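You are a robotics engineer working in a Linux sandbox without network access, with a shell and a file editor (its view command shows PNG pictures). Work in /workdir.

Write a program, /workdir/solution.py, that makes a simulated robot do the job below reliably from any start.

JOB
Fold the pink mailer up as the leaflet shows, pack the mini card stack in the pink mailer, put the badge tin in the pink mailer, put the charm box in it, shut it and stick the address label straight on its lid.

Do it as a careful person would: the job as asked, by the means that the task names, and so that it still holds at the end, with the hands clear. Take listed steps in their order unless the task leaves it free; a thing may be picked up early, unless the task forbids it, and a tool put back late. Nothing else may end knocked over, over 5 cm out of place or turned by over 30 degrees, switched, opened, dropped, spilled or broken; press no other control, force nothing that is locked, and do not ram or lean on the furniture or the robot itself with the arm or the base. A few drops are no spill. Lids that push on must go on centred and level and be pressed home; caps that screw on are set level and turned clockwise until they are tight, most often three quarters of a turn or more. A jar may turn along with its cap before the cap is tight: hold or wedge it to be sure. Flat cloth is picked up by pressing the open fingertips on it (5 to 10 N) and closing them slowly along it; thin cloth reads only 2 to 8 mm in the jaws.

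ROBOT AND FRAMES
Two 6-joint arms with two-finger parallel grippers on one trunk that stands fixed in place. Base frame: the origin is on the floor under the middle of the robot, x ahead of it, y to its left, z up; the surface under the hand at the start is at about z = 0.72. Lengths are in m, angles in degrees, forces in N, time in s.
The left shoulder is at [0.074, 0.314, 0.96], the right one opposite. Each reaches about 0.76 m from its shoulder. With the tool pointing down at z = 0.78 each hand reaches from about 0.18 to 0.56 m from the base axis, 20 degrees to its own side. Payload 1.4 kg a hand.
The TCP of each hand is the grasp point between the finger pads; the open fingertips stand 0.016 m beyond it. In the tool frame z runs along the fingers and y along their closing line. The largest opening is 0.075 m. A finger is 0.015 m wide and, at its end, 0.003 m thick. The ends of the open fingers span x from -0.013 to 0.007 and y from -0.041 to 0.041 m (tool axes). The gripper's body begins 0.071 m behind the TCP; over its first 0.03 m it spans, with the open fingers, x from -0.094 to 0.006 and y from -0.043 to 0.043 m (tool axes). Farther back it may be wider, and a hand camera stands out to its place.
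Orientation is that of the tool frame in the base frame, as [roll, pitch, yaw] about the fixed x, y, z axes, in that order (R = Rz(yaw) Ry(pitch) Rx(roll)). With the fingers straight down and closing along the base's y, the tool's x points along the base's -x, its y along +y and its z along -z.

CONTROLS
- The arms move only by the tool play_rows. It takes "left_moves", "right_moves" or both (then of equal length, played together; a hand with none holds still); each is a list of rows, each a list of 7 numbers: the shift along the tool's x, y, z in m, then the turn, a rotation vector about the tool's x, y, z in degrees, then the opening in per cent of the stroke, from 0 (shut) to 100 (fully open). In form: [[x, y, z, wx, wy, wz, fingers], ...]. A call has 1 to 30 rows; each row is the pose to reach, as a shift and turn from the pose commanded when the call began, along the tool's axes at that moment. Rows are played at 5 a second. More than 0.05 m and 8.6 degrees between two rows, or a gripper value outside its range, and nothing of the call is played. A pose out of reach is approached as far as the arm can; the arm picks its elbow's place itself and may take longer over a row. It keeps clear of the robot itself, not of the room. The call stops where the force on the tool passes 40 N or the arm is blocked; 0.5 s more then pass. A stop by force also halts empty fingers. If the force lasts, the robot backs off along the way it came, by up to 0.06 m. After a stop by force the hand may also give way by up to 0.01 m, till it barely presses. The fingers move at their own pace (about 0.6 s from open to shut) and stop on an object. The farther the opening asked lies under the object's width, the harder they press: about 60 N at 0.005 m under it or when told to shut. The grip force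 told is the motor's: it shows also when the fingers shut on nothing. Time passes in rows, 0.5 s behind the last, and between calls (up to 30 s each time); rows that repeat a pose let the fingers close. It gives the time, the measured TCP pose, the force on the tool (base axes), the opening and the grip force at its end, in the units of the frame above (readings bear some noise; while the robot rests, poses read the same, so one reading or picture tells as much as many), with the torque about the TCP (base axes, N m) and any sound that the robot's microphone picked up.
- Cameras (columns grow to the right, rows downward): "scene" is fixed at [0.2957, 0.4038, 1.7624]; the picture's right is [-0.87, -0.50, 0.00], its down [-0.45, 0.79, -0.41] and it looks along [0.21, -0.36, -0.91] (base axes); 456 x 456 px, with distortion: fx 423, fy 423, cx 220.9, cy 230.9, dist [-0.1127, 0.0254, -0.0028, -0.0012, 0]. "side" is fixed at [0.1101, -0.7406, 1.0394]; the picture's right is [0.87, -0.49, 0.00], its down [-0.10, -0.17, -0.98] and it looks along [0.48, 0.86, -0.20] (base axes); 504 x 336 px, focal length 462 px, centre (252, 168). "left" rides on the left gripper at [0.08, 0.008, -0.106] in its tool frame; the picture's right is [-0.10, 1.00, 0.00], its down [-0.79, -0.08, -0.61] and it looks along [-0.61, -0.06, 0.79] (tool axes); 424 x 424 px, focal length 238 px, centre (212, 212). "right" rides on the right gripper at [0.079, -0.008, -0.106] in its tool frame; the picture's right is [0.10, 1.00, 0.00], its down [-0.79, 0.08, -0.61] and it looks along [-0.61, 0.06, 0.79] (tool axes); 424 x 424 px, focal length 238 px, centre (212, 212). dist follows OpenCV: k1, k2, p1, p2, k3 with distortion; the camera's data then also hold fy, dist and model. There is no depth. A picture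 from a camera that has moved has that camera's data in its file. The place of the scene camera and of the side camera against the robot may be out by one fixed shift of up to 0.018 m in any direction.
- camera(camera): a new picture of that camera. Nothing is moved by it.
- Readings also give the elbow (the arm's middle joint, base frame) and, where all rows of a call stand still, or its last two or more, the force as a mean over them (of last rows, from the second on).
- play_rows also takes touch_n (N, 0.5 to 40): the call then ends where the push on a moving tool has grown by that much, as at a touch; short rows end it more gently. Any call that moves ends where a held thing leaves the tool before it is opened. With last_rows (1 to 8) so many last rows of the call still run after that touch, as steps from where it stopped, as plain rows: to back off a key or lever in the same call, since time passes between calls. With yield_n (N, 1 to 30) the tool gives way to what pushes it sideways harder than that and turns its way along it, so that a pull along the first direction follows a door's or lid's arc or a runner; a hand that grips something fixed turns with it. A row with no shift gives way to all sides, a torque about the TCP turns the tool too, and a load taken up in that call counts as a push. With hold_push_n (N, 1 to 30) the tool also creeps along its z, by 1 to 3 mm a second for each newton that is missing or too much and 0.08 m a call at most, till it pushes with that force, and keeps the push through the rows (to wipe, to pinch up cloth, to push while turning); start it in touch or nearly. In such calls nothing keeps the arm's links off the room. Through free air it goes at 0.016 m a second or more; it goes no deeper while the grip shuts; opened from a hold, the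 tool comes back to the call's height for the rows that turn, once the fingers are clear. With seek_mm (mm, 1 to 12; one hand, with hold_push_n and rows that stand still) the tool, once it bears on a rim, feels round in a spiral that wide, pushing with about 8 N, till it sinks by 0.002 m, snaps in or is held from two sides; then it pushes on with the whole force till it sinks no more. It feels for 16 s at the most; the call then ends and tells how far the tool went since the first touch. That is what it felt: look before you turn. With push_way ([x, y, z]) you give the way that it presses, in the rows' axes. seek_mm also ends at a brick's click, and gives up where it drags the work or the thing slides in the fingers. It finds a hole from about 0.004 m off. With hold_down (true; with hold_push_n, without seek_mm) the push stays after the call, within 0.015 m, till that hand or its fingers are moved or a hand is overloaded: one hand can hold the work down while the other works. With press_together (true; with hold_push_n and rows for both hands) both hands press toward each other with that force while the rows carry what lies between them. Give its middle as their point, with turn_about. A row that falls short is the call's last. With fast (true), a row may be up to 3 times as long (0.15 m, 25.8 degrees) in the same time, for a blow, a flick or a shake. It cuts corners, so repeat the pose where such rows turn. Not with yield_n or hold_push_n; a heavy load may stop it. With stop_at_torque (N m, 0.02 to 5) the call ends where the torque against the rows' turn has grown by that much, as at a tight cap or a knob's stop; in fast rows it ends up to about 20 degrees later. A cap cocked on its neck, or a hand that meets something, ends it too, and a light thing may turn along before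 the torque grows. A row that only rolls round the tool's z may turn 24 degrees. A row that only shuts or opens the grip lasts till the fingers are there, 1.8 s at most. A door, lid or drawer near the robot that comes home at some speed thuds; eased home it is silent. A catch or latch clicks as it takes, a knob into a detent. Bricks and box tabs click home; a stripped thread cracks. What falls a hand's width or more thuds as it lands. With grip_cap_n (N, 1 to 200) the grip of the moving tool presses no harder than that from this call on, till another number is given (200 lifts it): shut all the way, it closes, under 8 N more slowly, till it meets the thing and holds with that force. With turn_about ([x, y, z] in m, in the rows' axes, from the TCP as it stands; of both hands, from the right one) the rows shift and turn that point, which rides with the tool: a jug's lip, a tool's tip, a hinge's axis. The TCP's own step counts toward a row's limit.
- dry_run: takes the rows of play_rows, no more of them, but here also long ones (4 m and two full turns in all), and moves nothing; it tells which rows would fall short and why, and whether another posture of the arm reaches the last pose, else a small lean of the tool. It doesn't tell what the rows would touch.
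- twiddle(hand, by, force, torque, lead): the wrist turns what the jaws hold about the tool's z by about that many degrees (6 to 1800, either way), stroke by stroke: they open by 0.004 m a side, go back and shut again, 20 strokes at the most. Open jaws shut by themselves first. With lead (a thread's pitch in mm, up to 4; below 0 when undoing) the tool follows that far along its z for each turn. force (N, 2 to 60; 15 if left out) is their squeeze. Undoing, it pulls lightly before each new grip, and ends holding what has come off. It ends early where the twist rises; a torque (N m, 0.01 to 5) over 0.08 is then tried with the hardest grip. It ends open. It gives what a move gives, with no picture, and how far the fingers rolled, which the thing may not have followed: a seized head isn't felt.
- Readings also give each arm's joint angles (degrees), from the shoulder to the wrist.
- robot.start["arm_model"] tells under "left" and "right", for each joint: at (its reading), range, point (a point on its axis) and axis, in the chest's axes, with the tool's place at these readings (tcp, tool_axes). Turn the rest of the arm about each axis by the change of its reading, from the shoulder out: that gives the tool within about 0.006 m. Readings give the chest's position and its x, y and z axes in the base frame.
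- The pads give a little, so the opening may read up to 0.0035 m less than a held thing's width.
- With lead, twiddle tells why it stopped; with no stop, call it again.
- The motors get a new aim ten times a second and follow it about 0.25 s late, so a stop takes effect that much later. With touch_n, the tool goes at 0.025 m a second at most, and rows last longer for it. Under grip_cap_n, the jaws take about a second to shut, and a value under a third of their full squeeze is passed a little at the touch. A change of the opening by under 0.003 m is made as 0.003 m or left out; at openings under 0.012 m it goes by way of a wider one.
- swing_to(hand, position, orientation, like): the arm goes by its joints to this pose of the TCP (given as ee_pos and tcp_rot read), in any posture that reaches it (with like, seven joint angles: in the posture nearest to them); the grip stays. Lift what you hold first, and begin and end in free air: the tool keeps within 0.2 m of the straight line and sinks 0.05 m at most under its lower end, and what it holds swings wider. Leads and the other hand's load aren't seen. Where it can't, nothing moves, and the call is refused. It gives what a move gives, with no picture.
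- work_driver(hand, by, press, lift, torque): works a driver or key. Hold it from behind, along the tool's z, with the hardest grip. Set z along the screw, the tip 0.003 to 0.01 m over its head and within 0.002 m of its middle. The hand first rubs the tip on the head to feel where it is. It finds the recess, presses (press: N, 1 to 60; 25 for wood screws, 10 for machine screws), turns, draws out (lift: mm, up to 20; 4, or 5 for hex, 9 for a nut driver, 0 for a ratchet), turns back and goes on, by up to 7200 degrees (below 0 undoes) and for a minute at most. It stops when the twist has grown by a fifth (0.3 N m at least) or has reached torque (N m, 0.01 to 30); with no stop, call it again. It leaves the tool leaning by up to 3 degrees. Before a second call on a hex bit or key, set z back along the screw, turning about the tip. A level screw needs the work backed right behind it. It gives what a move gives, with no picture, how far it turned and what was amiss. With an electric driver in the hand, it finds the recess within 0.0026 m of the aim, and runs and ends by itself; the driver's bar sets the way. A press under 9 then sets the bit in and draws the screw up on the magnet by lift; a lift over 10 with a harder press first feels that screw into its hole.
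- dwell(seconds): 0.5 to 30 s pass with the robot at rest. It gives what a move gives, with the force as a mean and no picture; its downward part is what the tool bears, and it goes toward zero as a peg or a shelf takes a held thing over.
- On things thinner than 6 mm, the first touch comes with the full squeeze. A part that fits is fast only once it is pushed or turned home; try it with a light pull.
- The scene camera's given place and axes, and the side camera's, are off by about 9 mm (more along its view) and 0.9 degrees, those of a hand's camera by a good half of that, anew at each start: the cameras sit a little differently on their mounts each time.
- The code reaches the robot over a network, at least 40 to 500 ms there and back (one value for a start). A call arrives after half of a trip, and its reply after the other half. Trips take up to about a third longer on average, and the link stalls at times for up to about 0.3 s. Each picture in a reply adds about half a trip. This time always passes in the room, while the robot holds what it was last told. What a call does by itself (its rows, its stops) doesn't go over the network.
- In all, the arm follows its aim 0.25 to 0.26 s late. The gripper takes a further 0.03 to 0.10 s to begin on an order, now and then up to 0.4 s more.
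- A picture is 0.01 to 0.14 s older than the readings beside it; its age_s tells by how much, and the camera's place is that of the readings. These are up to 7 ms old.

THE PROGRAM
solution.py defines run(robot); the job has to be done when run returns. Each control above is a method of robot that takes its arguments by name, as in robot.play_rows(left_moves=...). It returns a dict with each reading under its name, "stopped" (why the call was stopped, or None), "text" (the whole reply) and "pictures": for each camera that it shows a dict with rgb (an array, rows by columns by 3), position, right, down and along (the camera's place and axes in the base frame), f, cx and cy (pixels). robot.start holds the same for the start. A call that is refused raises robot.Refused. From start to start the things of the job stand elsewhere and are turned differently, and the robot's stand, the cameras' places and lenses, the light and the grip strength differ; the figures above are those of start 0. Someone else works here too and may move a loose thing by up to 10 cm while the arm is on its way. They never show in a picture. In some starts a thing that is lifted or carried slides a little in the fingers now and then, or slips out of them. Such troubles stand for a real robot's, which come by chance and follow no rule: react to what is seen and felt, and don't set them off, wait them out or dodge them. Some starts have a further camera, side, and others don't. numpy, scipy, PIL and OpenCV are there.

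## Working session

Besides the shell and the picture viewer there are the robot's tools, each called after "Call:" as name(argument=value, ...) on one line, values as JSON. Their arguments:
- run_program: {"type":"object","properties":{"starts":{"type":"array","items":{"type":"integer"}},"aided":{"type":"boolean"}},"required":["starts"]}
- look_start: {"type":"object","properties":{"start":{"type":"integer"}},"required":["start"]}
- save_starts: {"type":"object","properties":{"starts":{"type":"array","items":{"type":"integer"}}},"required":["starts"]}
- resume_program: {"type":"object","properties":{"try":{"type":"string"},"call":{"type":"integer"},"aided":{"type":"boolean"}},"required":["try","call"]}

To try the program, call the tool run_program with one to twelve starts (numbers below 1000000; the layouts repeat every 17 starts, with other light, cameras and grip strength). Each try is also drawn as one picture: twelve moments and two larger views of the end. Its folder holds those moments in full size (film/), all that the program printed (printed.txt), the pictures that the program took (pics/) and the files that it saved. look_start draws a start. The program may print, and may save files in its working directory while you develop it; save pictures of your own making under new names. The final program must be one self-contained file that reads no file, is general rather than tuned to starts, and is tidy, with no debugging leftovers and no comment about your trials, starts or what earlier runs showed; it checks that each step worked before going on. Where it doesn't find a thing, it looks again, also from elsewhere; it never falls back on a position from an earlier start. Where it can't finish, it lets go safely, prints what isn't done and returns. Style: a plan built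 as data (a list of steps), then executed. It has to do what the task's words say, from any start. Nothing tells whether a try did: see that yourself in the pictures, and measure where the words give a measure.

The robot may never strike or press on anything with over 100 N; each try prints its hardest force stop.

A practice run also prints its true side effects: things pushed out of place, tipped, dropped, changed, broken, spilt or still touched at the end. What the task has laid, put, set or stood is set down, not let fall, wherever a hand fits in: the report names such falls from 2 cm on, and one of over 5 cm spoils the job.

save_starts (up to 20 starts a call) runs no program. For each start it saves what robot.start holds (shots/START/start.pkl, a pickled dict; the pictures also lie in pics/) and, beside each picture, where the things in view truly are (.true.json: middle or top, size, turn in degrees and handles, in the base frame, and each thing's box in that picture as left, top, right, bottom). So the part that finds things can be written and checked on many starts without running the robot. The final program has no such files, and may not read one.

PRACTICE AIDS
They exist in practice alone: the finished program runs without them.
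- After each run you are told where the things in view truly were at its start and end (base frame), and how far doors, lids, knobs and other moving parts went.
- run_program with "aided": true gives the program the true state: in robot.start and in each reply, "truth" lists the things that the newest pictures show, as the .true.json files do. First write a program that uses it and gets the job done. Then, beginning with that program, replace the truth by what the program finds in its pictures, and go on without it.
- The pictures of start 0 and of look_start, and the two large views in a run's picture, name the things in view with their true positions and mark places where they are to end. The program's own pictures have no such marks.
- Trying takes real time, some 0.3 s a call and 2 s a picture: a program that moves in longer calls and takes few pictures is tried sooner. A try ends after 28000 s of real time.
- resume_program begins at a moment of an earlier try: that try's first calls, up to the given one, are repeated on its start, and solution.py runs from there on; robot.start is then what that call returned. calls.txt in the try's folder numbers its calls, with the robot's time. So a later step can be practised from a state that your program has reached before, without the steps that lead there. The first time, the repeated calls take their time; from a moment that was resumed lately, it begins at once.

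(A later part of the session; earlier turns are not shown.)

```bash
cd /workdir; for s in 5 7 6 13 12 14 18; do echo "== $s"; awk '/^>> straighten/{f=1} f' runs/050_start$s/out.txt | awk '/TROUBLE/{print; exit} /^#|^>>|SOUND|STOP/' | sed 's/ | \[[^]]*\] [-0-9.]* [-0-9.]*//; s/ rfe[~]*=[-0-9.]*//; s/ rbe[~]*=[-0-9.]*//; s/ lag.*\]//' | cut -c1-190; done
```

```text
== 5
>> straighten the back wall
#402 t826 upright tip[53.5 60.2 50. ] err[-3.9  0.2 -3.3] F[ 4.9 -0.6 -0.8] w0.0 lfe=90 fw=88 low=43 lwt=1.3 liw~=1.4 lbe=91 bw=93 row~=0.9 llw=-7.1 rlw~=-1.2
#403 t829 done lfe=90 fw=88 low~=43 lwt=1.3 liw~=1.4 lbe=91 bw=88 row=0.8 llw=-7.1 rlw~=-1.2
>> roll the left inner wall in
#409 t838 in tip[-18.1 190.7  66.6] err[-2.2  0.7 -1.6] F[-2.6  1.8  1.6] w12.0 lfe=90 fw=88 low=43 lwt=1.3 liw=1.3 lbe~=91 bw=88 row=0.8 llw~=-7.1 rlw~=-1.1
#411 t842 roll tip[-16.8 100.7  92.6] err[-0.9 -1.5  0.5] F[-2.1  1.8  1.2] w26.0 lfe=90 fw=88 low=89 lwt=3.5 liw=2.8 lbe=91 bw~=88 row=0.8 llw=-7.1 rlw~=-1.1
#413 t842 roll tip[-15.9  94.   89.6] err[-0.1 -2.6  2.2] F[ 2.6  0.8 -0.6] w40.9 lfe=90 fw=88 low=90 lwt=13 liw=11 lbe=91 bw~=88 row=0.8 llw=-7.1 rlw~=-1.1
#415 t844 roll tip[-15.1  84.8  78.3] err[ 0.6 -5.1  2.7] F[-0.9  2.5  3.5] w57.9 lfe=90 fw=88 low=90 lwt=31 liw=13 lbe=91 bw~=88 row=0.8 llw=-7.1 rlw~=-1.1
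#417 t846 roll tip[-14.7  75.8  67.3] err[ 1.1 -5.3  2.7] F[0.7 1.3 3. ] w55.0 lfe=90 fw=88 low=90 lwt=52 liw=13 lbe=91 bw~=88 row=0.8 llw=-7.1 rlw~=-1.1
#419 t847 roll tip[-15.1  74.8  57.3] err[ 0.8  0.9 -0.4] F[-0.2  2.5  3.4] w38.1 lfe=90 fw=88 low=90 lwt=80 liw=11 lbe=91 bw~=88 row=0.8 llw=-7.1 rlw~=-1.1
#421 t849 roll tip[-15.6  76.6  46.5] err[ 0.3  1.3 -2.2] F[-1.2  2.4  4.1] w31.0 lfe=90 fw=88 low=90 lwt=99 liw=21 lbe=90 bw~=88 row=0.8 llw=-7.1 rlw~=-1.1
   STOP #422 stopped in row 3 (left hand): the held thing left the tool; the commanded pose is now the measured one []
   TROUBLE a move ended early (stopped in row 3 (left hand): the held thing left the tool; the commanded pose is now the measured one)
== 7
>> straighten the back wall
#394 t898 upright tip[57.7 59.8 54.6] err[ 0.4 -0.2  1.2] F[-3.8  1.5  2.6] w0.0 bw=89 rlw~=-1.1 fw=88 liw~=1.4 lwt=1.3 l=-18 lbe=84 low=39 llw=-3.4 lfe=91
#395 t901 done bw=91 rlw~=-1.1 fw=88 liw=1.3 lwt=1.3 l~=-18 lbe=86 low=39 llw=-3.4 lfe~=91
>> roll the left inner wall in
#401 t910 in tip[-18.5 193.7  64.3] err[-2.5  1.  -1.1] F[-1.5  0.7 -0.1] w11.9 bw=91 rlw~=-1.1 fw=88 liw=1.3 lwt=1.3 l~=-18 lbe=86 low=39 llw~=-3.4 lfe=91
#403 t915 roll tip[-15.7 101.1  94.2] err[ 0.3 -0.9  2.5] F[-0.5  1.9  1.5] w25.6 bw~=91 rlw~=-1.1 fw=88 liw=3.0 lwt=3.7 l~=-18 lbe=89 low=88 llw=-3.4 lfe=91
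#405 t916 roll tip[-16.6  94.3  88.7] err[-0.7 -1.9  2.1] F[-2.4  3.6  1.7] w41.0 bw~=91 rlw~=-1.1 fw=88 liw=9 lwt=11 l~=-18 lbe=90 low=90 llw=-3.4 lfe=91
#407 t918 roll tip[-15.7  85.9  78.9] err[ 0.2 -3.6  4. ] F[-0.9  3.   3.4] w58.0 bw~=91 rlw~=-1.1 fw=88 liw=13 lwt=29 l~=-18 lbe=90 low=90 llw=-3.4 lfe=91
#409 t920 roll tip[-16.   75.1  65.9] err[-0.1 -5.4  2.4] F[-3.4  3.1  3.1] w55.1 bw~=91 rlw~=-1.1 fw=88 liw=13 lwt=53 l~=-18 lbe=90 low=90 llw=-3.4 lfe=91
#411 t921 roll tip[-16.8  73.   56.2] err[-0.8 -0.4 -0.4] F[-1.9  2.8  4. ] w38.2 bw~=91 rlw~=-1.1 fw=88 liw=11 lwt=81 l~=-18 lbe=90 low=90 llw=-3.4 lfe=91
#413 t923 roll tip[-17.1  74.6  46. ] err[-1.1 -0.6 -2. ] F[-0.6  3.2  3.8] w32.8 bw=90 rlw~=-1.1 fw=88 liw=20 lwt=99 l~=-18 lbe=90 low=90 llw=-3.4 lfe=91
#415 t925 roll tip[-16.4  77.9  42. ] err[-0.4  0.8  3.4] F[-2.8  5.6  6.7] w25.2 bw=90 rlw~=-1.1 fw=88 liw=42 lwt=100 l~=-18 lbe=90 low=90 llw=-3.4 lfe=90
#417 t927 roll tip[-16.2  81.4  38.6] err[-0.1  0.9  8.6] F[-1.9  4.7  7. ] w18.0 bw=90 rlw~=-1.1 fw=88 liw=60 lwt=99 l~=-18 lbe=90 low=90 llw=-3.4 lfe=90
#419 t928 roll tip[-16.8  81.1  38.8] err[-0.7 -3.8 13.7] F[-3.   8.6  9.3] w16.9 bw=90 rlw~=-1.1 fw=88 liw=60 lwt=99 l~=-18 lbe=90 low=90 llw=-3.4 lfe=90
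#421 t930 pinch tip[-16.6  81.2  38.9] err[-0.5 -3.7 13.9] F[-1.1  5.1  8. ] w17.3 bw=90 rlw~=-1.1 fw=88 liw=61 lwt=99 l~=-18 lbe=90 low=90 llw=-3.4 lfe=90
#423 t933 pinch tip[-15.7  80.   39. ] err[ 0.5 -5.  14. ] F[-0.7  2.3 19.2] w17.6 bw=90 rlw~=-1.1 fw=88 liw=61 lwt=99 l~=-18 lbe=90 low=90 llw=-3.4 lfe=90
#425 t935 pinch tip[-16.3  81.   35.8] err[-0.1 -4.2 10.9] F[-1.1  2.9 27. ] w17.6 bw=90 rlw~=-1.1 fw=88 liw=61 lwt=99 l~=-18 lbe=90 low=90 llw=-3.4 lfe=90
#427 t938 pinch tip[-16.2  81.2  36.8] err[ 0.1 -4.1 11.8] F[-1.1  3.3 29.4] w16.6 bw=90 rlw~=-1.1 fw=88 liw=66 lwt=96 l~=-18 lbe=90 low=90 llw=-3.4 lfe=90
#429 t940 open tip[-16.3  81.8  30.5] err[ 0.  -3.5  5.6] F[-1.5  1.2  1.6] w26.3 bw=90 rlw~=-1.1 fw=88 liw=61 lwt=98 l~=-18 lbe=89 low=89 llw=-3.4 lfe=90
   TROUBLE it has not come out as it should
== 6
>> straighten the back wall
#402 t952 upright tip[54.  59.1 53.6] err[-3.1 -1.   0.1] F[-4.9  0.8  1.1] w0.0 fw=88 bw=92 lfe=92 low=43 rlw~=-1.1 liw~=1.4 lwt=1.3 lbe=89 llw=-2.7
#403 t956 done fw=88 bw=87 lfe~=92 low=43 rlw~=-1.1 liw=1.3 lwt=1.3 lbe=89 llw=-2.7
>> roll the left inner wall in
#409 t966 in tip[-18.4 189.9  67.1] err[-2.2 -0.8 -0.9] F[-2.2  0.8  1.5] w12.0 fw=88 bw=87 lfe=92 low=43 rlw~=-1.1 liw=1.3 lwt=1.3 lbe~=89 llw~=-2.7
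#411 t971 roll tip[-17.8 100.8  93.5] err[-1.6 -1.7  1.3] F[-3.4  2.4  0.7] w25.9 fw=88 bw~=87 lfe=92 low=89 rlw~=-1.1 liw=2.9 lwt=3.6 lbe=89 llw=-2.7
#413 t972 roll tip[-16.8  94.9  88.8] err[-0.6 -1.9  1.4] F[1.4 1.5 0.2] w40.7 fw=88 bw~=87 lfe=92 low=90 rlw~=-1.1 liw=10 lwt=12 lbe=90 llw=-2.7
#415 t975 roll tip[-16.4  86.4  79.5] err[-0.3 -3.7  4. ] F[-0.3  1.3  4.3] w57.5 fw=88 bw~=87 lfe=92 low=90 rlw~=-1.1 liw=13 lwt=28 lbe=90 llw=-2.7
#417 t977 roll tip[-16.5  75.6  68.4] err[-0.4 -5.7  3.9] F[0.8 0.7 4.6] w54.6 fw=88 bw~=87 lfe=92 low=90 rlw~=-1.1 liw=13 lwt=50 lbe=90 llw=-2.7
#419 t979 roll tip[-15.9  74.   57.3] err[ 0.3 -0.1 -0.4] F[-2.   4.1  3.6] w37.7 fw=88 bw~=87 lfe=92 low=90 rlw~=-1.1 liw=11 lwt=80 lbe=91 llw=-2.7
#421 t981 roll tip[-15.8  75.4  48.5] err[ 0.4 -0.1 -0.2] F[0.9 2.1 4.7] w32.8 fw=88 bw~=87 lfe=92 low=90 rlw~=-1.1 liw=14 lwt=99 lbe=91 llw=-2.7
#423 t983 roll tip[-15.5  77.5  41.1] err[ 0.8 -0.   1.7] F[0.  1.6 4.9] w26.6 fw=88 bw=87 lfe=92 low=90 rlw~=-1.1 liw=40 lwt=99 lbe=90 llw=-2.7
#425 t985 roll tip[-15.3  81.4  36.2] err[1.  0.7 5.6] F[-2.7  6.2  7.3] w18.3 fw=88 bw=87 lfe=90 low=90 rlw~=-1.1 liw=61 lwt=99 lbe=90 llw=-2.7
#427 t986 roll tip[-16.1  81.1  36.1] err[ 0.1 -3.9 10.5] F[-2.9  6.5  9.2] w17.4 fw=88 bw=87 lfe=90 low=90 rlw~=-1.1 liw=61 lwt=99 lbe=90 llw=-2.7
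#429 t989 pinch tip[-15.7  81.7  36. ] err[ 0.8 -3.6 10.6] F[-3.3  4.9  8.8] w18.1 fw=88 bw=87 lfe=90 low=90 rlw~=-1.1 liw=62 lwt=98 lbe=89 llw=-2.7
#431 t992 pinch tip[-14.   78.4  36.1] err[ 2.8 -7.1 10.7] F[-0.2  1.6 18.1] w18.1 fw=88 bw=87 lfe=89 low=90 rlw~=-1.1 liw=62 lwt=98 lbe=89 llw=-2.7
#433 t994 pinch tip[-14.1  77.7  35.5] err[ 2.9 -8.  10.2] F[-1.3  1.9 25. ] w18.1 fw=88 bw=87 lfe=89 low=90 rlw~=-1.1 liw=62 lwt=98 lbe=89 llw=-2.7
#435 t997 pinch tip[-13.7  77.8  35.5] err[ 3.5 -8.3 10.3] F[-2.   3.1 26.1] w16.9 fw=88 bw=87 lfe=90 low=90 rlw~=-1.1 liw=68 lwt=94 lbe=90 llw=-2.7
#437 t1000 open tip[-15.6  81.8  28.5] err[ 1.9 -4.4  3.5] F[-0.2  1.   1.5] w26.7 fw=88 bw=87 lfe=89 low=89 rlw~=-1.1 liw=62 lwt=98 lbe=89 llw=-2.7
   TROUBLE it has not come out as it should
== 13
>> straighten the back wall
#428 t1047 upright tip[54.6 59.7 49.5] err[-3.  -0.4 -3.8] F[ 2.3 -0.1  0.3] w0.0 bw=91 rwt~=0.5 l=-2.9 fw=89 lbe=87 low=42 lwt=1.3 liw~=1.4 lfe=92 llw=-3.6
#429 t1052 done bw=87 rwt~=0.5 l~=-2.9 fw=89 lbe=87 low=42 lwt=1.3 liw=1.3 lfe~=92 llw=-3.6
>> roll the left inner wall in
#435 t1062 in tip[-17.  191.8  67. ] err[-0.8  0.3  0.1] F[-1.9  1.8  0.7] w12.0 bw=87 rwt~=0.5 l=-2.9 fw=89 lbe~=87 low=42 lwt=1.3 liw=1.3 lfe=92 llw~=-3.6
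#437 t1067 roll tip[-17.4 100.4  95. ] err[-1.3 -1.9  3.1] F[-3.3  4.3  0.9] w25.7 bw~=87 rwt~=0.5 l~=-2.9 fw=89 lbe=90 low=90 lwt=3.8 liw=3.1 lfe=92 llw=-3.6
#439 t1068 roll tip[-16.9  95.4  88.4] err[-0.9 -1.4  1.3] F[2.6 0.3 0. ] w41.1 bw~=87 rwt~=0.5 l~=-2.9 fw=89 lbe=90 low=90 lwt=12 liw=10 lfe=92 llw=-3.6
#441 t1071 roll tip[-16.2  86.6  78.9] err[-0.3 -3.3  3.6] F[-1.   3.   2.3] w58.0 bw~=87 rwt~=0.5 l~=-2.9 fw=88 lbe=90 low=90 lwt=29 liw=13 lfe=92 llw=-3.6
#443 t1073 roll tip[-16.5  76.6  67.7] err[-0.6 -4.7  3.5] F[1.1 0.4 3.6] w54.9 bw~=87 rwt~=0.5 l~=-2.9 fw=88 lbe=90 low=90 lwt=50 liw=13 lfe=92 llw=-3.6
#445 t1075 roll tip[-16.4  75.1  58.8] err[-0.3  1.   1.5] F[-0.9  2.4  3.9] w38.2 bw~=87 rwt~=0.5 l~=-2.9 fw=88 lbe=91 low=90 lwt=76 liw=11 lfe=92 llw=-3.6
#447 t1078 roll tip[-16.4  76.2  47. ] err[-0.4  0.7 -1.5] F[-1.7  5.   4.1] w32.5 bw=87 rwt~=0.5 l~=-2.9 fw=88 lbe=90 low=90 lwt=99 liw=16 lfe=92 llw=-3.6
#449 t1080 roll tip[-15.8  79.3  41.1] err[0.3 1.7 1.6] F[-2.7  5.2  5.4] w27.8 bw=87 rwt~=0.5 l~=-2.9 fw=89 lbe=90 low=90 lwt=99 liw=42 lfe=91 llw=-3.6
   STOP #450 stopped in row 2 (left hand): the held thing left the tool; the commanded pose is now the measured one []
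   TROUBLE a move ended early (stopped in row 2 (left hand): the held thing left the tool; the commanded pose is now the measured one)
== 12
>> straighten the back wall
#421 t860 upright tip[57.1 60.5 54.8] err[-0.2  0.5  1.4] F[-4.4  0.8  1.3] w0.0 fw=87 bw=89 rwt~=0.5 low=40 lfe=94 lbe=84 lwt=1.3 l=-10 llw=-2.3 liw~=1.3
#422 t863 done fw=87 bw=89 rwt~=0.5 low~=40 lfe=94 lbe=84 lwt=1.2 l~=-10 llw=-2.3 liw=1.3
>> roll the left inner wall in
#428 t873 in tip[-20.8 196.1  62.1] err[-4.7  1.6 -2. ] F[-1.8  1.1  0.6] w12.0 fw=87 bw=89 rwt~=0.5 low=40 lfe=94 lbe=84 lwt=1.2 l~=-10 llw~=-2.3 liw=1.3
#430 t876 roll tip[-17.5 102.   93.7] err[-1.4 -0.2  1.6] F[-2.5  1.6  1.3] w26.0 fw=87 bw~=89 rwt~=0.5 low=89 lfe=94 lbe=89 lwt=3.7 l~=-10 llw=-2.3 liw=3.0
#432 t877 roll tip[-17.9  95.4  88.9] err[-1.7 -1.   1.9] F[-2.6  3.2  0.3] w40.8 fw=87 bw~=89 rwt~=0.5 low=90 lfe=94 lbe=90 lwt=13 l~=-10 llw=-2.2 liw=10
#434 t879 roll tip[-16.5  86.5  78.2] err[-0.4 -3.3  2.9] F[-1.7  1.5  3.2] w57.9 fw=87 bw~=89 rwt~=0.5 low=90 lfe=94 lbe=90 lwt=32 l~=-10 llw=-2.2 liw=13
#436 t880 roll tip[-16.4  77.   66.1] err[-0.3 -4.   1.9] F[-0.8  1.4  3.4] w54.9 fw=87 bw~=89 rwt~=0.5 low=90 lfe=94 lbe=90 lwt=55 l~=-10 llw=-2.2 liw=12
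#438 t882 roll tip[-17.2  75.5  54.7] err[-1.1  1.7 -2.6] F[-0.5  2.6  2.5] w37.9 fw=87 bw~=89 rwt~=0.5 low=90 lfe=94 lbe=90 lwt=87 l~=-10 llw=-2.2 liw=10
#440 t884 roll tip[-17.2  77.3  47.1] err[-1.1  2.1 -1.3] F[-3.1  4.   6.7] w31.3 fw=87 bw~=89 rwt~=0.5 low=90 lfe=93 lbe=90 lwt=99 l~=-10 llw=-2.2 liw=22
#442 t885 roll tip[-16.4  79.7  40.9] err[-0.3  2.6  1.9] F[-2.2  4.   4.3] w25.6 fw=87 bw=87 rwt~=0.5 low=90 lfe=92 lbe=90 lwt=99 l~=-10 llw=-2.2 liw=44
#444 t886 roll tip[-16.2  83.2  37.7] err[-0.1  2.7  7.3] F[-3.9  5.1  8.6] w18.3 fw=87 bw=87 rwt~=0.5 low=90 lfe=91 lbe=90 lwt=98 l~=-10 llw=-2.2 liw=61
#446 t888 roll tip[-16.8  83.   37.8] err[-0.7 -1.8 12.4] F[-2.1  8.4  9.8] w17.3 fw=87 bw=87 rwt~=0.5 low=90 lfe=89 lbe=89 lwt=98 l~=-10 llw=-2.2 liw=62
#448 t889 pinch tip[-16.7  82.9  37.8] err[-0.5 -1.9 12.5] F[-2.4  4.5  8.6] w18.0 fw=87 bw=87 rwt~=0.5 low=90 lfe=89 lbe=89 lwt=98 l~=-10 llw=-2.2 liw=62
#450 t892 pinch tip[-14.2  82.1  38.5] err[ 2.2 -2.7 13.2] F[-1.7  3.1 19.6] w18.0 fw=87 bw=87 rwt~=0.5 low=89 lfe=89 lbe=89 lwt=98 l~=-10 llw=-2.2 liw=63
#452 t894 pinch tip[-14.5  82.   32.5] err[ 2.  -2.9  7.3] F[-1.3  1.3 27.6] w19.3 fw=87 bw=87 rwt~=0.5 low=89 lfe=89 lbe=89 lwt=98 l~=-10 llw=-2.2 liw=63
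#454 t896 pinch tip[-14.8  82.   32.4] err[ 1.8 -3.   7.2] F[-0.3  3.8 28.6] w18.1 fw=87 bw=87 rwt~=0.5 low=90 lfe=90 lbe=90 lwt=92 l~=-10 llw=-2.2 liw=70
#456 t898 open tip[-15.3  80.1  29.8] err[ 1.4 -4.8  4.6] F[-1.1 -0.6  1.4] w26.0 fw=87 bw=87 rwt~=0.5 low=89 lfe=89 lbe=89 lwt=94 l~=-10 llw=-2.2 liw=62
   TROUBLE it has not come out as it should
== 14
>> straighten the back wall
#407 t918 upright tip[56.  59.2 52. ] err[-1.4 -0.8 -1.4] F[-0.6 -0.5 -0.6] w0.0 lfe=93 fw=88 low=41 lwt=1.2 liw~=1.3 rwt~=0.6 rlw~=-1.1 lbe=92 bw=91 llw=-10 l=-5.6
#408 t921 done lfe=93 fw=88 low~=41 lwt=1.2 liw=1.3 rwt~=0.6 rlw~=-1.1 lbe=92 bw=88 llw=-10 l~=-5.6
>> roll the left inner wall in
#414 t931 in tip[-16.8 193.9  63.6] err[-0.9 -0.1 -1.5] F[-1.7  1.2  1.5] w12.0 lfe=93 fw=88 low=41 lwt=1.2 liw=1.3 rwt~=0.6 rlw~=-1.1 lbe~=92 bw=88 llw~=-10 l=-5.6
#416 t935 roll tip[-16.6 101.5  92.5] err[-0.7 -0.8  0.1] F[-1.8  2.6  0.3] w25.9 lfe=93 fw=88 low=88 lwt=3.6 liw=2.9 rwt~=0.6 rlw~=-1.1 lbe=92 bw~=88 llw=-10 l~=-5.6
#418 t936 roll tip[-15.8  95.1  90.2] err[ 0.1 -1.7  2.6] F[ 1.9  0.3 -0.5] w40.8 lfe=93 fw=88 low=90 lwt=11 liw=9.0 rwt~=0.6 rlw~=-1.1 lbe=92 bw~=88 llw=-10 l~=-5.6
#420 t938 roll tip[-14.4  85.5  78.4] err[ 1.5 -4.5  2.5] F[-1.7  2.   3.8] w57.7 lfe=93 fw=88 low=90 lwt=29 liw=13 rwt~=0.6 rlw~=-1.1 lbe=92 bw~=88 llw=-10 l~=-5.6
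#422 t940 roll tip[-14.1  76.4  67.4] err[ 1.7 -4.9  2.6] F[1.  0.9 3. ] w54.7 lfe=93 fw=88 low=90 lwt=50 liw=12 rwt~=0.6 rlw~=-1.1 lbe=92 bw~=88 llw=-10 l~=-5.6
#424 t942 roll tip[-14.4  73.7  57.4] err[ 1.5 -0.2 -0.2] F[-1.5  4.8  3. ] w37.9 lfe=93 fw=88 low=90 lwt=77 liw=11 rwt~=0.6 rlw~=-1.1 lbe=93 bw~=88 llw=-10 l~=-5.6
#426 t943 roll tip[-14.4  75.2  47.6] err[ 1.5 -0.  -1.2] F[-0.8  2.3  5.2] w33.0 lfe=93 fw=88 low=90 lwt=99 liw=14 rwt~=0.6 rlw~=-1.1 lbe=93 bw~=88 llw=-10 l~=-5.6
#428 t945 roll tip[-14.1  77.4  39.5] err[1.9 0.2 0.1] F[-1.7  3.4  4.1] w26.8 lfe=93 fw=88 low=90 lwt=99 liw=41 rwt~=0.6 rlw~=-1.1 lbe=92 bw=88 llw=-10 l~=-5.6
#430 t946 roll tip[-14.2  81.4  37.1] err[1.7 1.  6.3] F[-2.1  4.7  9.7] w17.9 lfe=92 fw=88 low=90 lwt=99 liw=60 rwt~=0.6 rlw~=-1.1 lbe=92 bw~=88 llw=-10 l~=-5.6
#432 t948 roll tip[-13.3  81.7  36.4] err[ 2.7 -2.9 10.9] F[-3.6  4.7 10.8] w17.2 lfe=91 fw=88 low=90 lwt=99 liw=61 rwt~=0.6 rlw~=-1.1 lbe=91 bw=88 llw=-10 l~=-5.6
#434 t950 pinch tip[-13.2  81.8  36.5] err[ 2.7 -2.7 11. ] F[-2.8  4.   9.2] w17.8 lfe=90 fw=88 low=90 lwt=99 liw=61 rwt~=0.6 rlw~=-1.1 lbe=90 bw=88 llw=-10 l~=-5.6
#436 t953 pinch tip[-11.4  81.6  37.2] err[ 4.5 -2.8 11.7] F[-2.2  3.  19.5] w17.8 lfe=90 fw=88 low=90 lwt=98 liw=62 rwt~=0.6 rlw~=-1.1 lbe=90 bw=88 llw=-10 l~=-5.6
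#438 t955 pinch tip[-9.3 80.2 30.2] err[ 6.4 -4.1  4.6] F[-1.5  0.9 24.3] w20.7 lfe=89 fw=88 low=90 lwt=98 liw=62 rwt~=0.6 rlw~=-1.1 lbe=89 bw=88 llw=-10 l~=-5.6
#440 t957 pinch tip[-8.6 79.1 30.7] err[ 7.1 -5.1  5.1] F[-2.6  2.5 27. ] w19.1 lfe=90 fw=88 low=90 lwt=92 liw=70 rwt~=0.6 rlw~=-1.1 lbe=90 bw=88 llw=-10 l~=-5.6
#442 t960 open tip[-13.   79.3  28.3] err[ 2.7 -4.8  2.7] F[-0.6  0.4  1.9] w25.8 lfe=89 fw=88 low=89 lwt=90 liw=66 rwt~=0.6 rlw~=-1.1 lbe=89 bw=88 llw=-10 l~=-5.6
   TROUBLE it has not come out as it should
== 18
>> straighten the back wall
#491 t1150 upright tip[55.3 60.3 53.6] err[-2.   0.3  0.2] F[-8.   1.2  2.4] w0.0 fw=89 lfe=94 row~=0.7 low=42 lwt=1.3 bw=90 liw~=1.4 lbe=92 llw=-2.5 rlw~=-1.0
#492 t1153 done fw=89 lfe=94 row=0.7 low~=42 lwt=1.3 bw=87 liw=1.3 lbe=92 llw=-2.5 rlw~=-1.0
>> roll the left inner wall in
#498 t1163 in tip[-18.7 194.5  64.6] err[-2.5  2.2 -2. ] F[-2.3  0.5  1.3] w12.0 fw=89 lfe=94 row=0.7 low=42 lwt=1.3 bw=87 liw=1.3 lbe~=92 llw~=-2.5 rlw~=-1.0
#500 t1168 roll tip[-15.8 101.   91.6] err[ 0.2 -1.5 -0.6] F[-1.5  1.2  0.9] w25.6 fw=88 lfe=94 row=0.7 low=90 lwt=3.4 bw~=87 liw=2.8 lbe=92 llw=-2.5 rlw~=-1.0
#502 t1169 roll tip[-16.9  96.2  86.5] err[-0.9 -0.6 -0.9] F[3.9 0.5 0.5] w40.3 fw=88 lfe=94 row=0.7 low=90 lwt=13 bw~=87 liw=10 lbe=92 llw=-2.5 rlw~=-1.0
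#504 t1172 roll tip[-16.5  88.3  75.8] err[-0.5 -1.8  0.2] F[-1.4  3.3  2.4] w57.1 fw=88 lfe=94 row=0.7 low=90 lwt=32 bw~=87 liw=13 lbe=92 llw=-2.5 rlw~=-1.0
#506 t1174 roll tip[-16.1  78.8  63.9] err[-0.2 -2.5 -0.7] F[1.1 1.4 3. ] w57.1 fw=88 lfe=94 row=0.7 low=90 lwt=56 bw~=87 liw=13 lbe=92 llw=-2.5 rlw~=-1.0
#508 t1176 roll tip[-16.   75.5  52.5] err[ 0.1  1.6 -4.9] F[-2.3  3.9  3.8] w38.2 fw=88 lfe=94 row~=0.7 low=90 lwt=89 bw=87 liw=10 lbe=93 llw=-2.5 rlw~=-1.0
#510 t1177 roll tip[-15.4  77.8  45.9] err[ 0.6  2.3 -3. ] F[-2.1  3.6  4.7] w31.5 fw=88 lfe=94 row~=0.7 low=90 lwt=99 bw=87 liw=22 lbe=93 llw=-2.5 rlw~=-1.0
#512 t1179 roll tip[-14.6  79.8  38.9] err[ 1.6  2.3 -0.6] F[-1.9  3.7  4.7] w26.8 fw=89 lfe=94 row~=0.7 low=90 lwt=99 bw=87 liw=43 lbe=92 llw=-2.5 rlw~=-1.0
#514 t1181 roll tip[-14.2  83.5  35.6] err[1.9 2.8 4.9] F[-4.1  6.4  8.6] w18.5 fw=89 lfe=93 row~=0.7 low=90 lwt=98 bw=87 liw=61 lbe=91 llw=-2.5 rlw~=-1.0
#516 t1183 roll tip[-14.4  83.6  35.1] err[ 1.7 -1.3  9.5] F[-3.2  6.8  9.5] w17.5 fw=89 lfe=92 row~=0.7 low=90 lwt=98 bw=87 liw=62 lbe=90 llw=-2.5 rlw~=-1.0
#518 t1185 pinch tip[-14.2  83.5  35.2] err[ 2.1 -1.6  9.6] F[-2.6  4.1  8.4] w18.5 fw=89 lfe=91 row~=0.7 low=90 lwt=98 bw=87 liw=62 lbe=89 llw=-2.5 rlw~=-1.0
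#520 t1188 pinch tip[-11.6  81.6  35.6] err[ 4.9 -3.8 10.1] F[-2.3  2.1 18.3] w18.6 fw=88 lfe=91 row~=0.7 low=89 lwt=98 bw=87 liw=63 lbe=89 llw=-2.5 rlw~=-1.0
#522 t1191 pinch tip[-10.5  79.7  31.7] err[ 6.1 -5.8  6.3] F[-1.8  1.6 23.3] w20.0 fw=88 lfe=91 row~=0.7 low=89 lwt=98 bw=87 liw=63 lbe=89 llw=-2.5 rlw~=-1.0
#524 t1193 pinch tip[-10.5  79.4  31.7] err[ 6.2 -6.4  6.3] F[-1.   3.9 23.6] w18.5 fw=88 lfe=90 row~=0.7 low=90 lwt=90 bw=87 liw=73 lbe=90 llw=-2.5 rlw~=-1.0
#526 t1196 open tip[-12.9  83.1  30.6] err[ 4.  -2.9  5.3] F[-2.   0.7  2.9] w26.1 fw=89 lfe=89 row~=0.7 low=89 lwt=88 bw=87 liw=69 lbe=89 llw=-2.5 rlw~=-1.0
   TROUBLE it has not come out as it should
```

```bash
cd /workdir; ls; wc -l src/*.py; cat src/a_geom.py
```

```text
dev
mont.py
out.txt
pics
runs
shots
solution.py
src
start0
v
   205 src/a_geom.py
   157 src/b_arm.py
   278 src/c_cell.py
   401 src/d_see.py
   107 src/e_things.py
   707 src/f_fold.py
   239 src/g_pack.py
   110 src/h_label.py
   120 src/k_plan.py
   147 src/x_dev.py
     4 src/y1.py
     3 src/y2.py
    39 src/y3.py
     8 src/y4.py
  2525 total
"""Fold the pink mailer, pack it, shut it and label it.

Lengths are in millimetres, angles in degrees, forces in newtons; poses are 4 x 4 matrices.
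The mailer's own frame has x toward the lid, y to the left and z up from the table.
"""
from collections import Counter, namedtuple
from contextlib import suppress

import cv2
import numpy as np
from scipy.ndimage import map_coordinates
from scipy.optimize import least_squares
from scipy.spatial.transform import Rotation

TABLE = 720.0
CARD = 3.0
LEFT, RIGHT = 1, -1
FRONT, BACK = -1, 1
SIDE = {LEFT: "left", RIGHT: "right"}
END = {FRONT: "front", BACK: "back"}


class Trouble(Exception):
    """A step could not be carried out or did not have its effect."""


class OutOfReach(Trouble):
    """The robot ended a move to keep clear of itself or of a joint's end."""


# ---------------------------------------------------------------- geometry

def vec(*values):
    return np.array(values, float)


def sin(angle):
    return np.sin(np.radians(angle))


def cos(angle):
    return np.cos(np.radians(angle))


def atan(y, x):
    return np.degrees(np.arctan2(y, x))


def wrap(angle, period=360):
    return (angle + period / 2) % period - period / 2


def unit(v):
    return v / np.linalg.norm(v, axis=-1, keepdims=True)


def turn(axis, angle):
    """Rotation(s) about the x (0), y (1) or z (2) axis."""
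    i, j = (axis + 1) % 3, (axis + 2) % 3
    pose = np.tile(np.eye(4), np.shape(angle) + (1, 1))
    pose[..., i, i] = pose[..., j, j] = cos(angle)
    pose[..., j, i] = sin(angle)
    pose[..., i, j] = -sin(angle)
    return pose


def shift(x=0.0, y=0.0, z=0.0):
    pose = np.tile(np.eye(4), np.broadcast(x, y, z).shape + (1, 1))
    pose[..., 0, 3], pose[..., 1, 3], pose[..., 2, 3] = x, y, z
    return pose


def pose_of(six):
    """Pose from a shift and a rotation vector."""
    pose = shift(*six[:3])
    pose[:3, :3] = Rotation.from_rotvec(six[3:], degrees=True).as_matrix()
    return pose


def six_of(pose):
    return np.r_[pose[:3, 3], Rotation.from_matrix(pose[:3, :3]).as_rotvec(degrees=True)]


def apply(pose, points):
    return np.asarray(points, float) @ np.swapaxes(pose[..., :3, :3], -1, -2) + (
        pose[..., None, :3, 3] if np.ndim(points) > 1 else pose[..., :3, 3])


def about(point, rotation):
    return shift(*point) @ rotation @ shift(*-np.asarray(point, float))


def flat_pose(x, y, heading, z=TABLE):
    return shift(x, y, z) @ turn(2, heading)


def camera_pose(picture):
    pose = shift(*1000 * np.array(picture["position"]))
    pose[:3, :3] = Rotation.from_matrix(np.transpose([picture["right"], picture["down"], picture["along"]])).as_matrix()
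    return pose


def heading_of(pose):
    return atan(pose[1, 0], pose[0, 0])


def attitude(fin, toward=0.0, lean=0.0):
    """Fingers down with the gripper's body toward `fin`, then tipped by `lean` toward `toward`."""
    return turn(2, toward) @ turn(1, -np.asarray(lean)) @ turn(2, np.subtract(fin, toward)) @ turn(1, 180)


def grid(*ranges):
    """All combinations of the given values, one array for each range."""
    return [a.ravel() for a in np.meshgrid(*[np.asarray(r, float) for r in ranges], indexing="ij")]


inv = np.linalg.inv


# ---------------------------------------------------------------- the mailer

Panel = namedtuple("Panel", "parent hinge outline")
HALF_DEPTH, WALL_HEIGHT, LID_DEPTH = 51.5, 63.3, 99.8
EAR_HINGE, OUTER_HINGE, WING_HINGE = 84.9, 88.25, 77.3
CHAIN_END = 218.6


def mailer_panels():
    """Each panel's hinge on its parent, and its outline (out from the hinge, along the hinge)."""
    def strip(length, near, far=None):
        return [(0, -near), (length, -(far or near)), (length, far or near), (0, near)]

    def mirrored(outline, sign):
        return [(u, sign * v) for u, v in outline][::sign]

    ear = [(0, 3.3), (43, 3.3), (47, 7), (47, 44.8), (21.2, 59.7), (0, 59.7)]
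    wing = [(0, 0.8), (12, 5.4), (24, 11.2), (38, 23.6), (53.4, 43.6), (53.4, 73.3), (0, 92.5)]
    tuck = [(0, -72.5), (38.5, -72.5), (50.5, -67.5), (55.5, -55.5), (55.5, 55.5), (50.5, 67.5), (38.5, 72.5), (0, 72.5)]
    table = [
        ("base", None, (0, 0, 0), [(u - HALF_DEPTH, v) for u, v in strip(2 * HALF_DEPTH, OUTER_HINGE)]),
        ("front wall", "base", (-HALF_DEPTH, 0, 180), strip(62.5, EAR_HINGE)),
        ("back wall", "base", (HALF_DEPTH, 0, 0), strip(WALL_HEIGHT, EAR_HINGE)),
        ("lid", "back wall", (WALL_HEIGHT, 0, 0), strip(LID_DEPTH, WING_HINGE)),
        ("tuck flap", "lid", (LID_DEPTH, 0, 0), tuck)]
    for s, side in SIDE.items():
        table += [(f"{side} {end} ear", f"{end} wall", (0, e * s * EAR_HINGE, e * s * 90), mirrored(ear, -e * s))
                  for e, end in END.items()]
        table += [
            (f"{side} outer wall", "base", (0, s * OUTER_HINGE, s * 90), strip(63, 53)),
            (f"{side} wall top", f"{side} outer wall", (63, 0, 0), strip(7, 49)),
            (f"{side} inner wall", f"{side} wall top", (7, 0, 0), strip(60.4, 49, 46)),
            (f"{side} lid wing", "lid", (0, s * WING_HINGE, s * 90), mirrored(wing, -s))]
    return {name: Panel(parent, flat_pose(*hinge, z=0 if parent else CARD / 2), np.array(outline, float))
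            for name, parent, hinge, outline in table}


PANELS = mailer_panels()


def beside(panel, points):
    """How far points, given in a panel's frame, lie outside its outline."""
    outline = PANELS[panel].outline
    normals = unit(np.roll(outline, -1, 0) - outline)[:, ::-1] * (1, -1)
    return np.max([points[..., 0] * a + points[..., 1] * b - (a * u + b * v) for (a, b), (u, v) in zip(normals, outline)], axis=0)


class Mailer:
    """Where the mailer stands and how far each of its hinges is folded."""

    def __init__(self, pose, angles=None):
        self.pose = pose
        self.angles = {**dict.fromkeys(PANELS, 0.0), **(angles or {})}

    def folded(self, angles, pose=None):
        return Mailer(self.pose if pose is None else pose, {**self.angles, **angles})

    def frames(self):
        frames = {None: self.pose}
        for name, panel in PANELS.items():
            frames[name] = frames[panel.parent] @ panel.hinge @ turn(1, -self.angles[name])
        del frames[None]
        return frames

    def point(self, panel, out, along, above=0.0):
        """A point given on a panel; `above` counts from the card's middle toward its inner face."""
        return apply(self.frames()[panel], vec(out, along, above))

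    def distance(self, points, without=()):
        nearest = np.full(points.shape[:-1], np.inf)
        for name, frame in self.frames().items():
            if name not in without:
                local = (points - frame[:3, 3]) @ frame[:3, :3]
                nearest = np.minimum(nearest, np.hypot(np.maximum(beside(name, local), 0), local[..., 2]))
        return nearest - CARD / 2


class Block:
    """An upright box that the arms have to keep clear of."""

    def __init__(self, pose, size):
        self.pose, self.size = pose, np.asarray(size, float)

    def distance(self, points):
        beyond = np.moveaxis(np.abs((points - self.pose[:3, 3]) @ self.pose[:3, :3]) - self.size / 2, -1, 0).copy()
        return np.linalg.norm(np.maximum(beyond, 0), axis=0) + np.minimum(beyond.max(0), 0)
```

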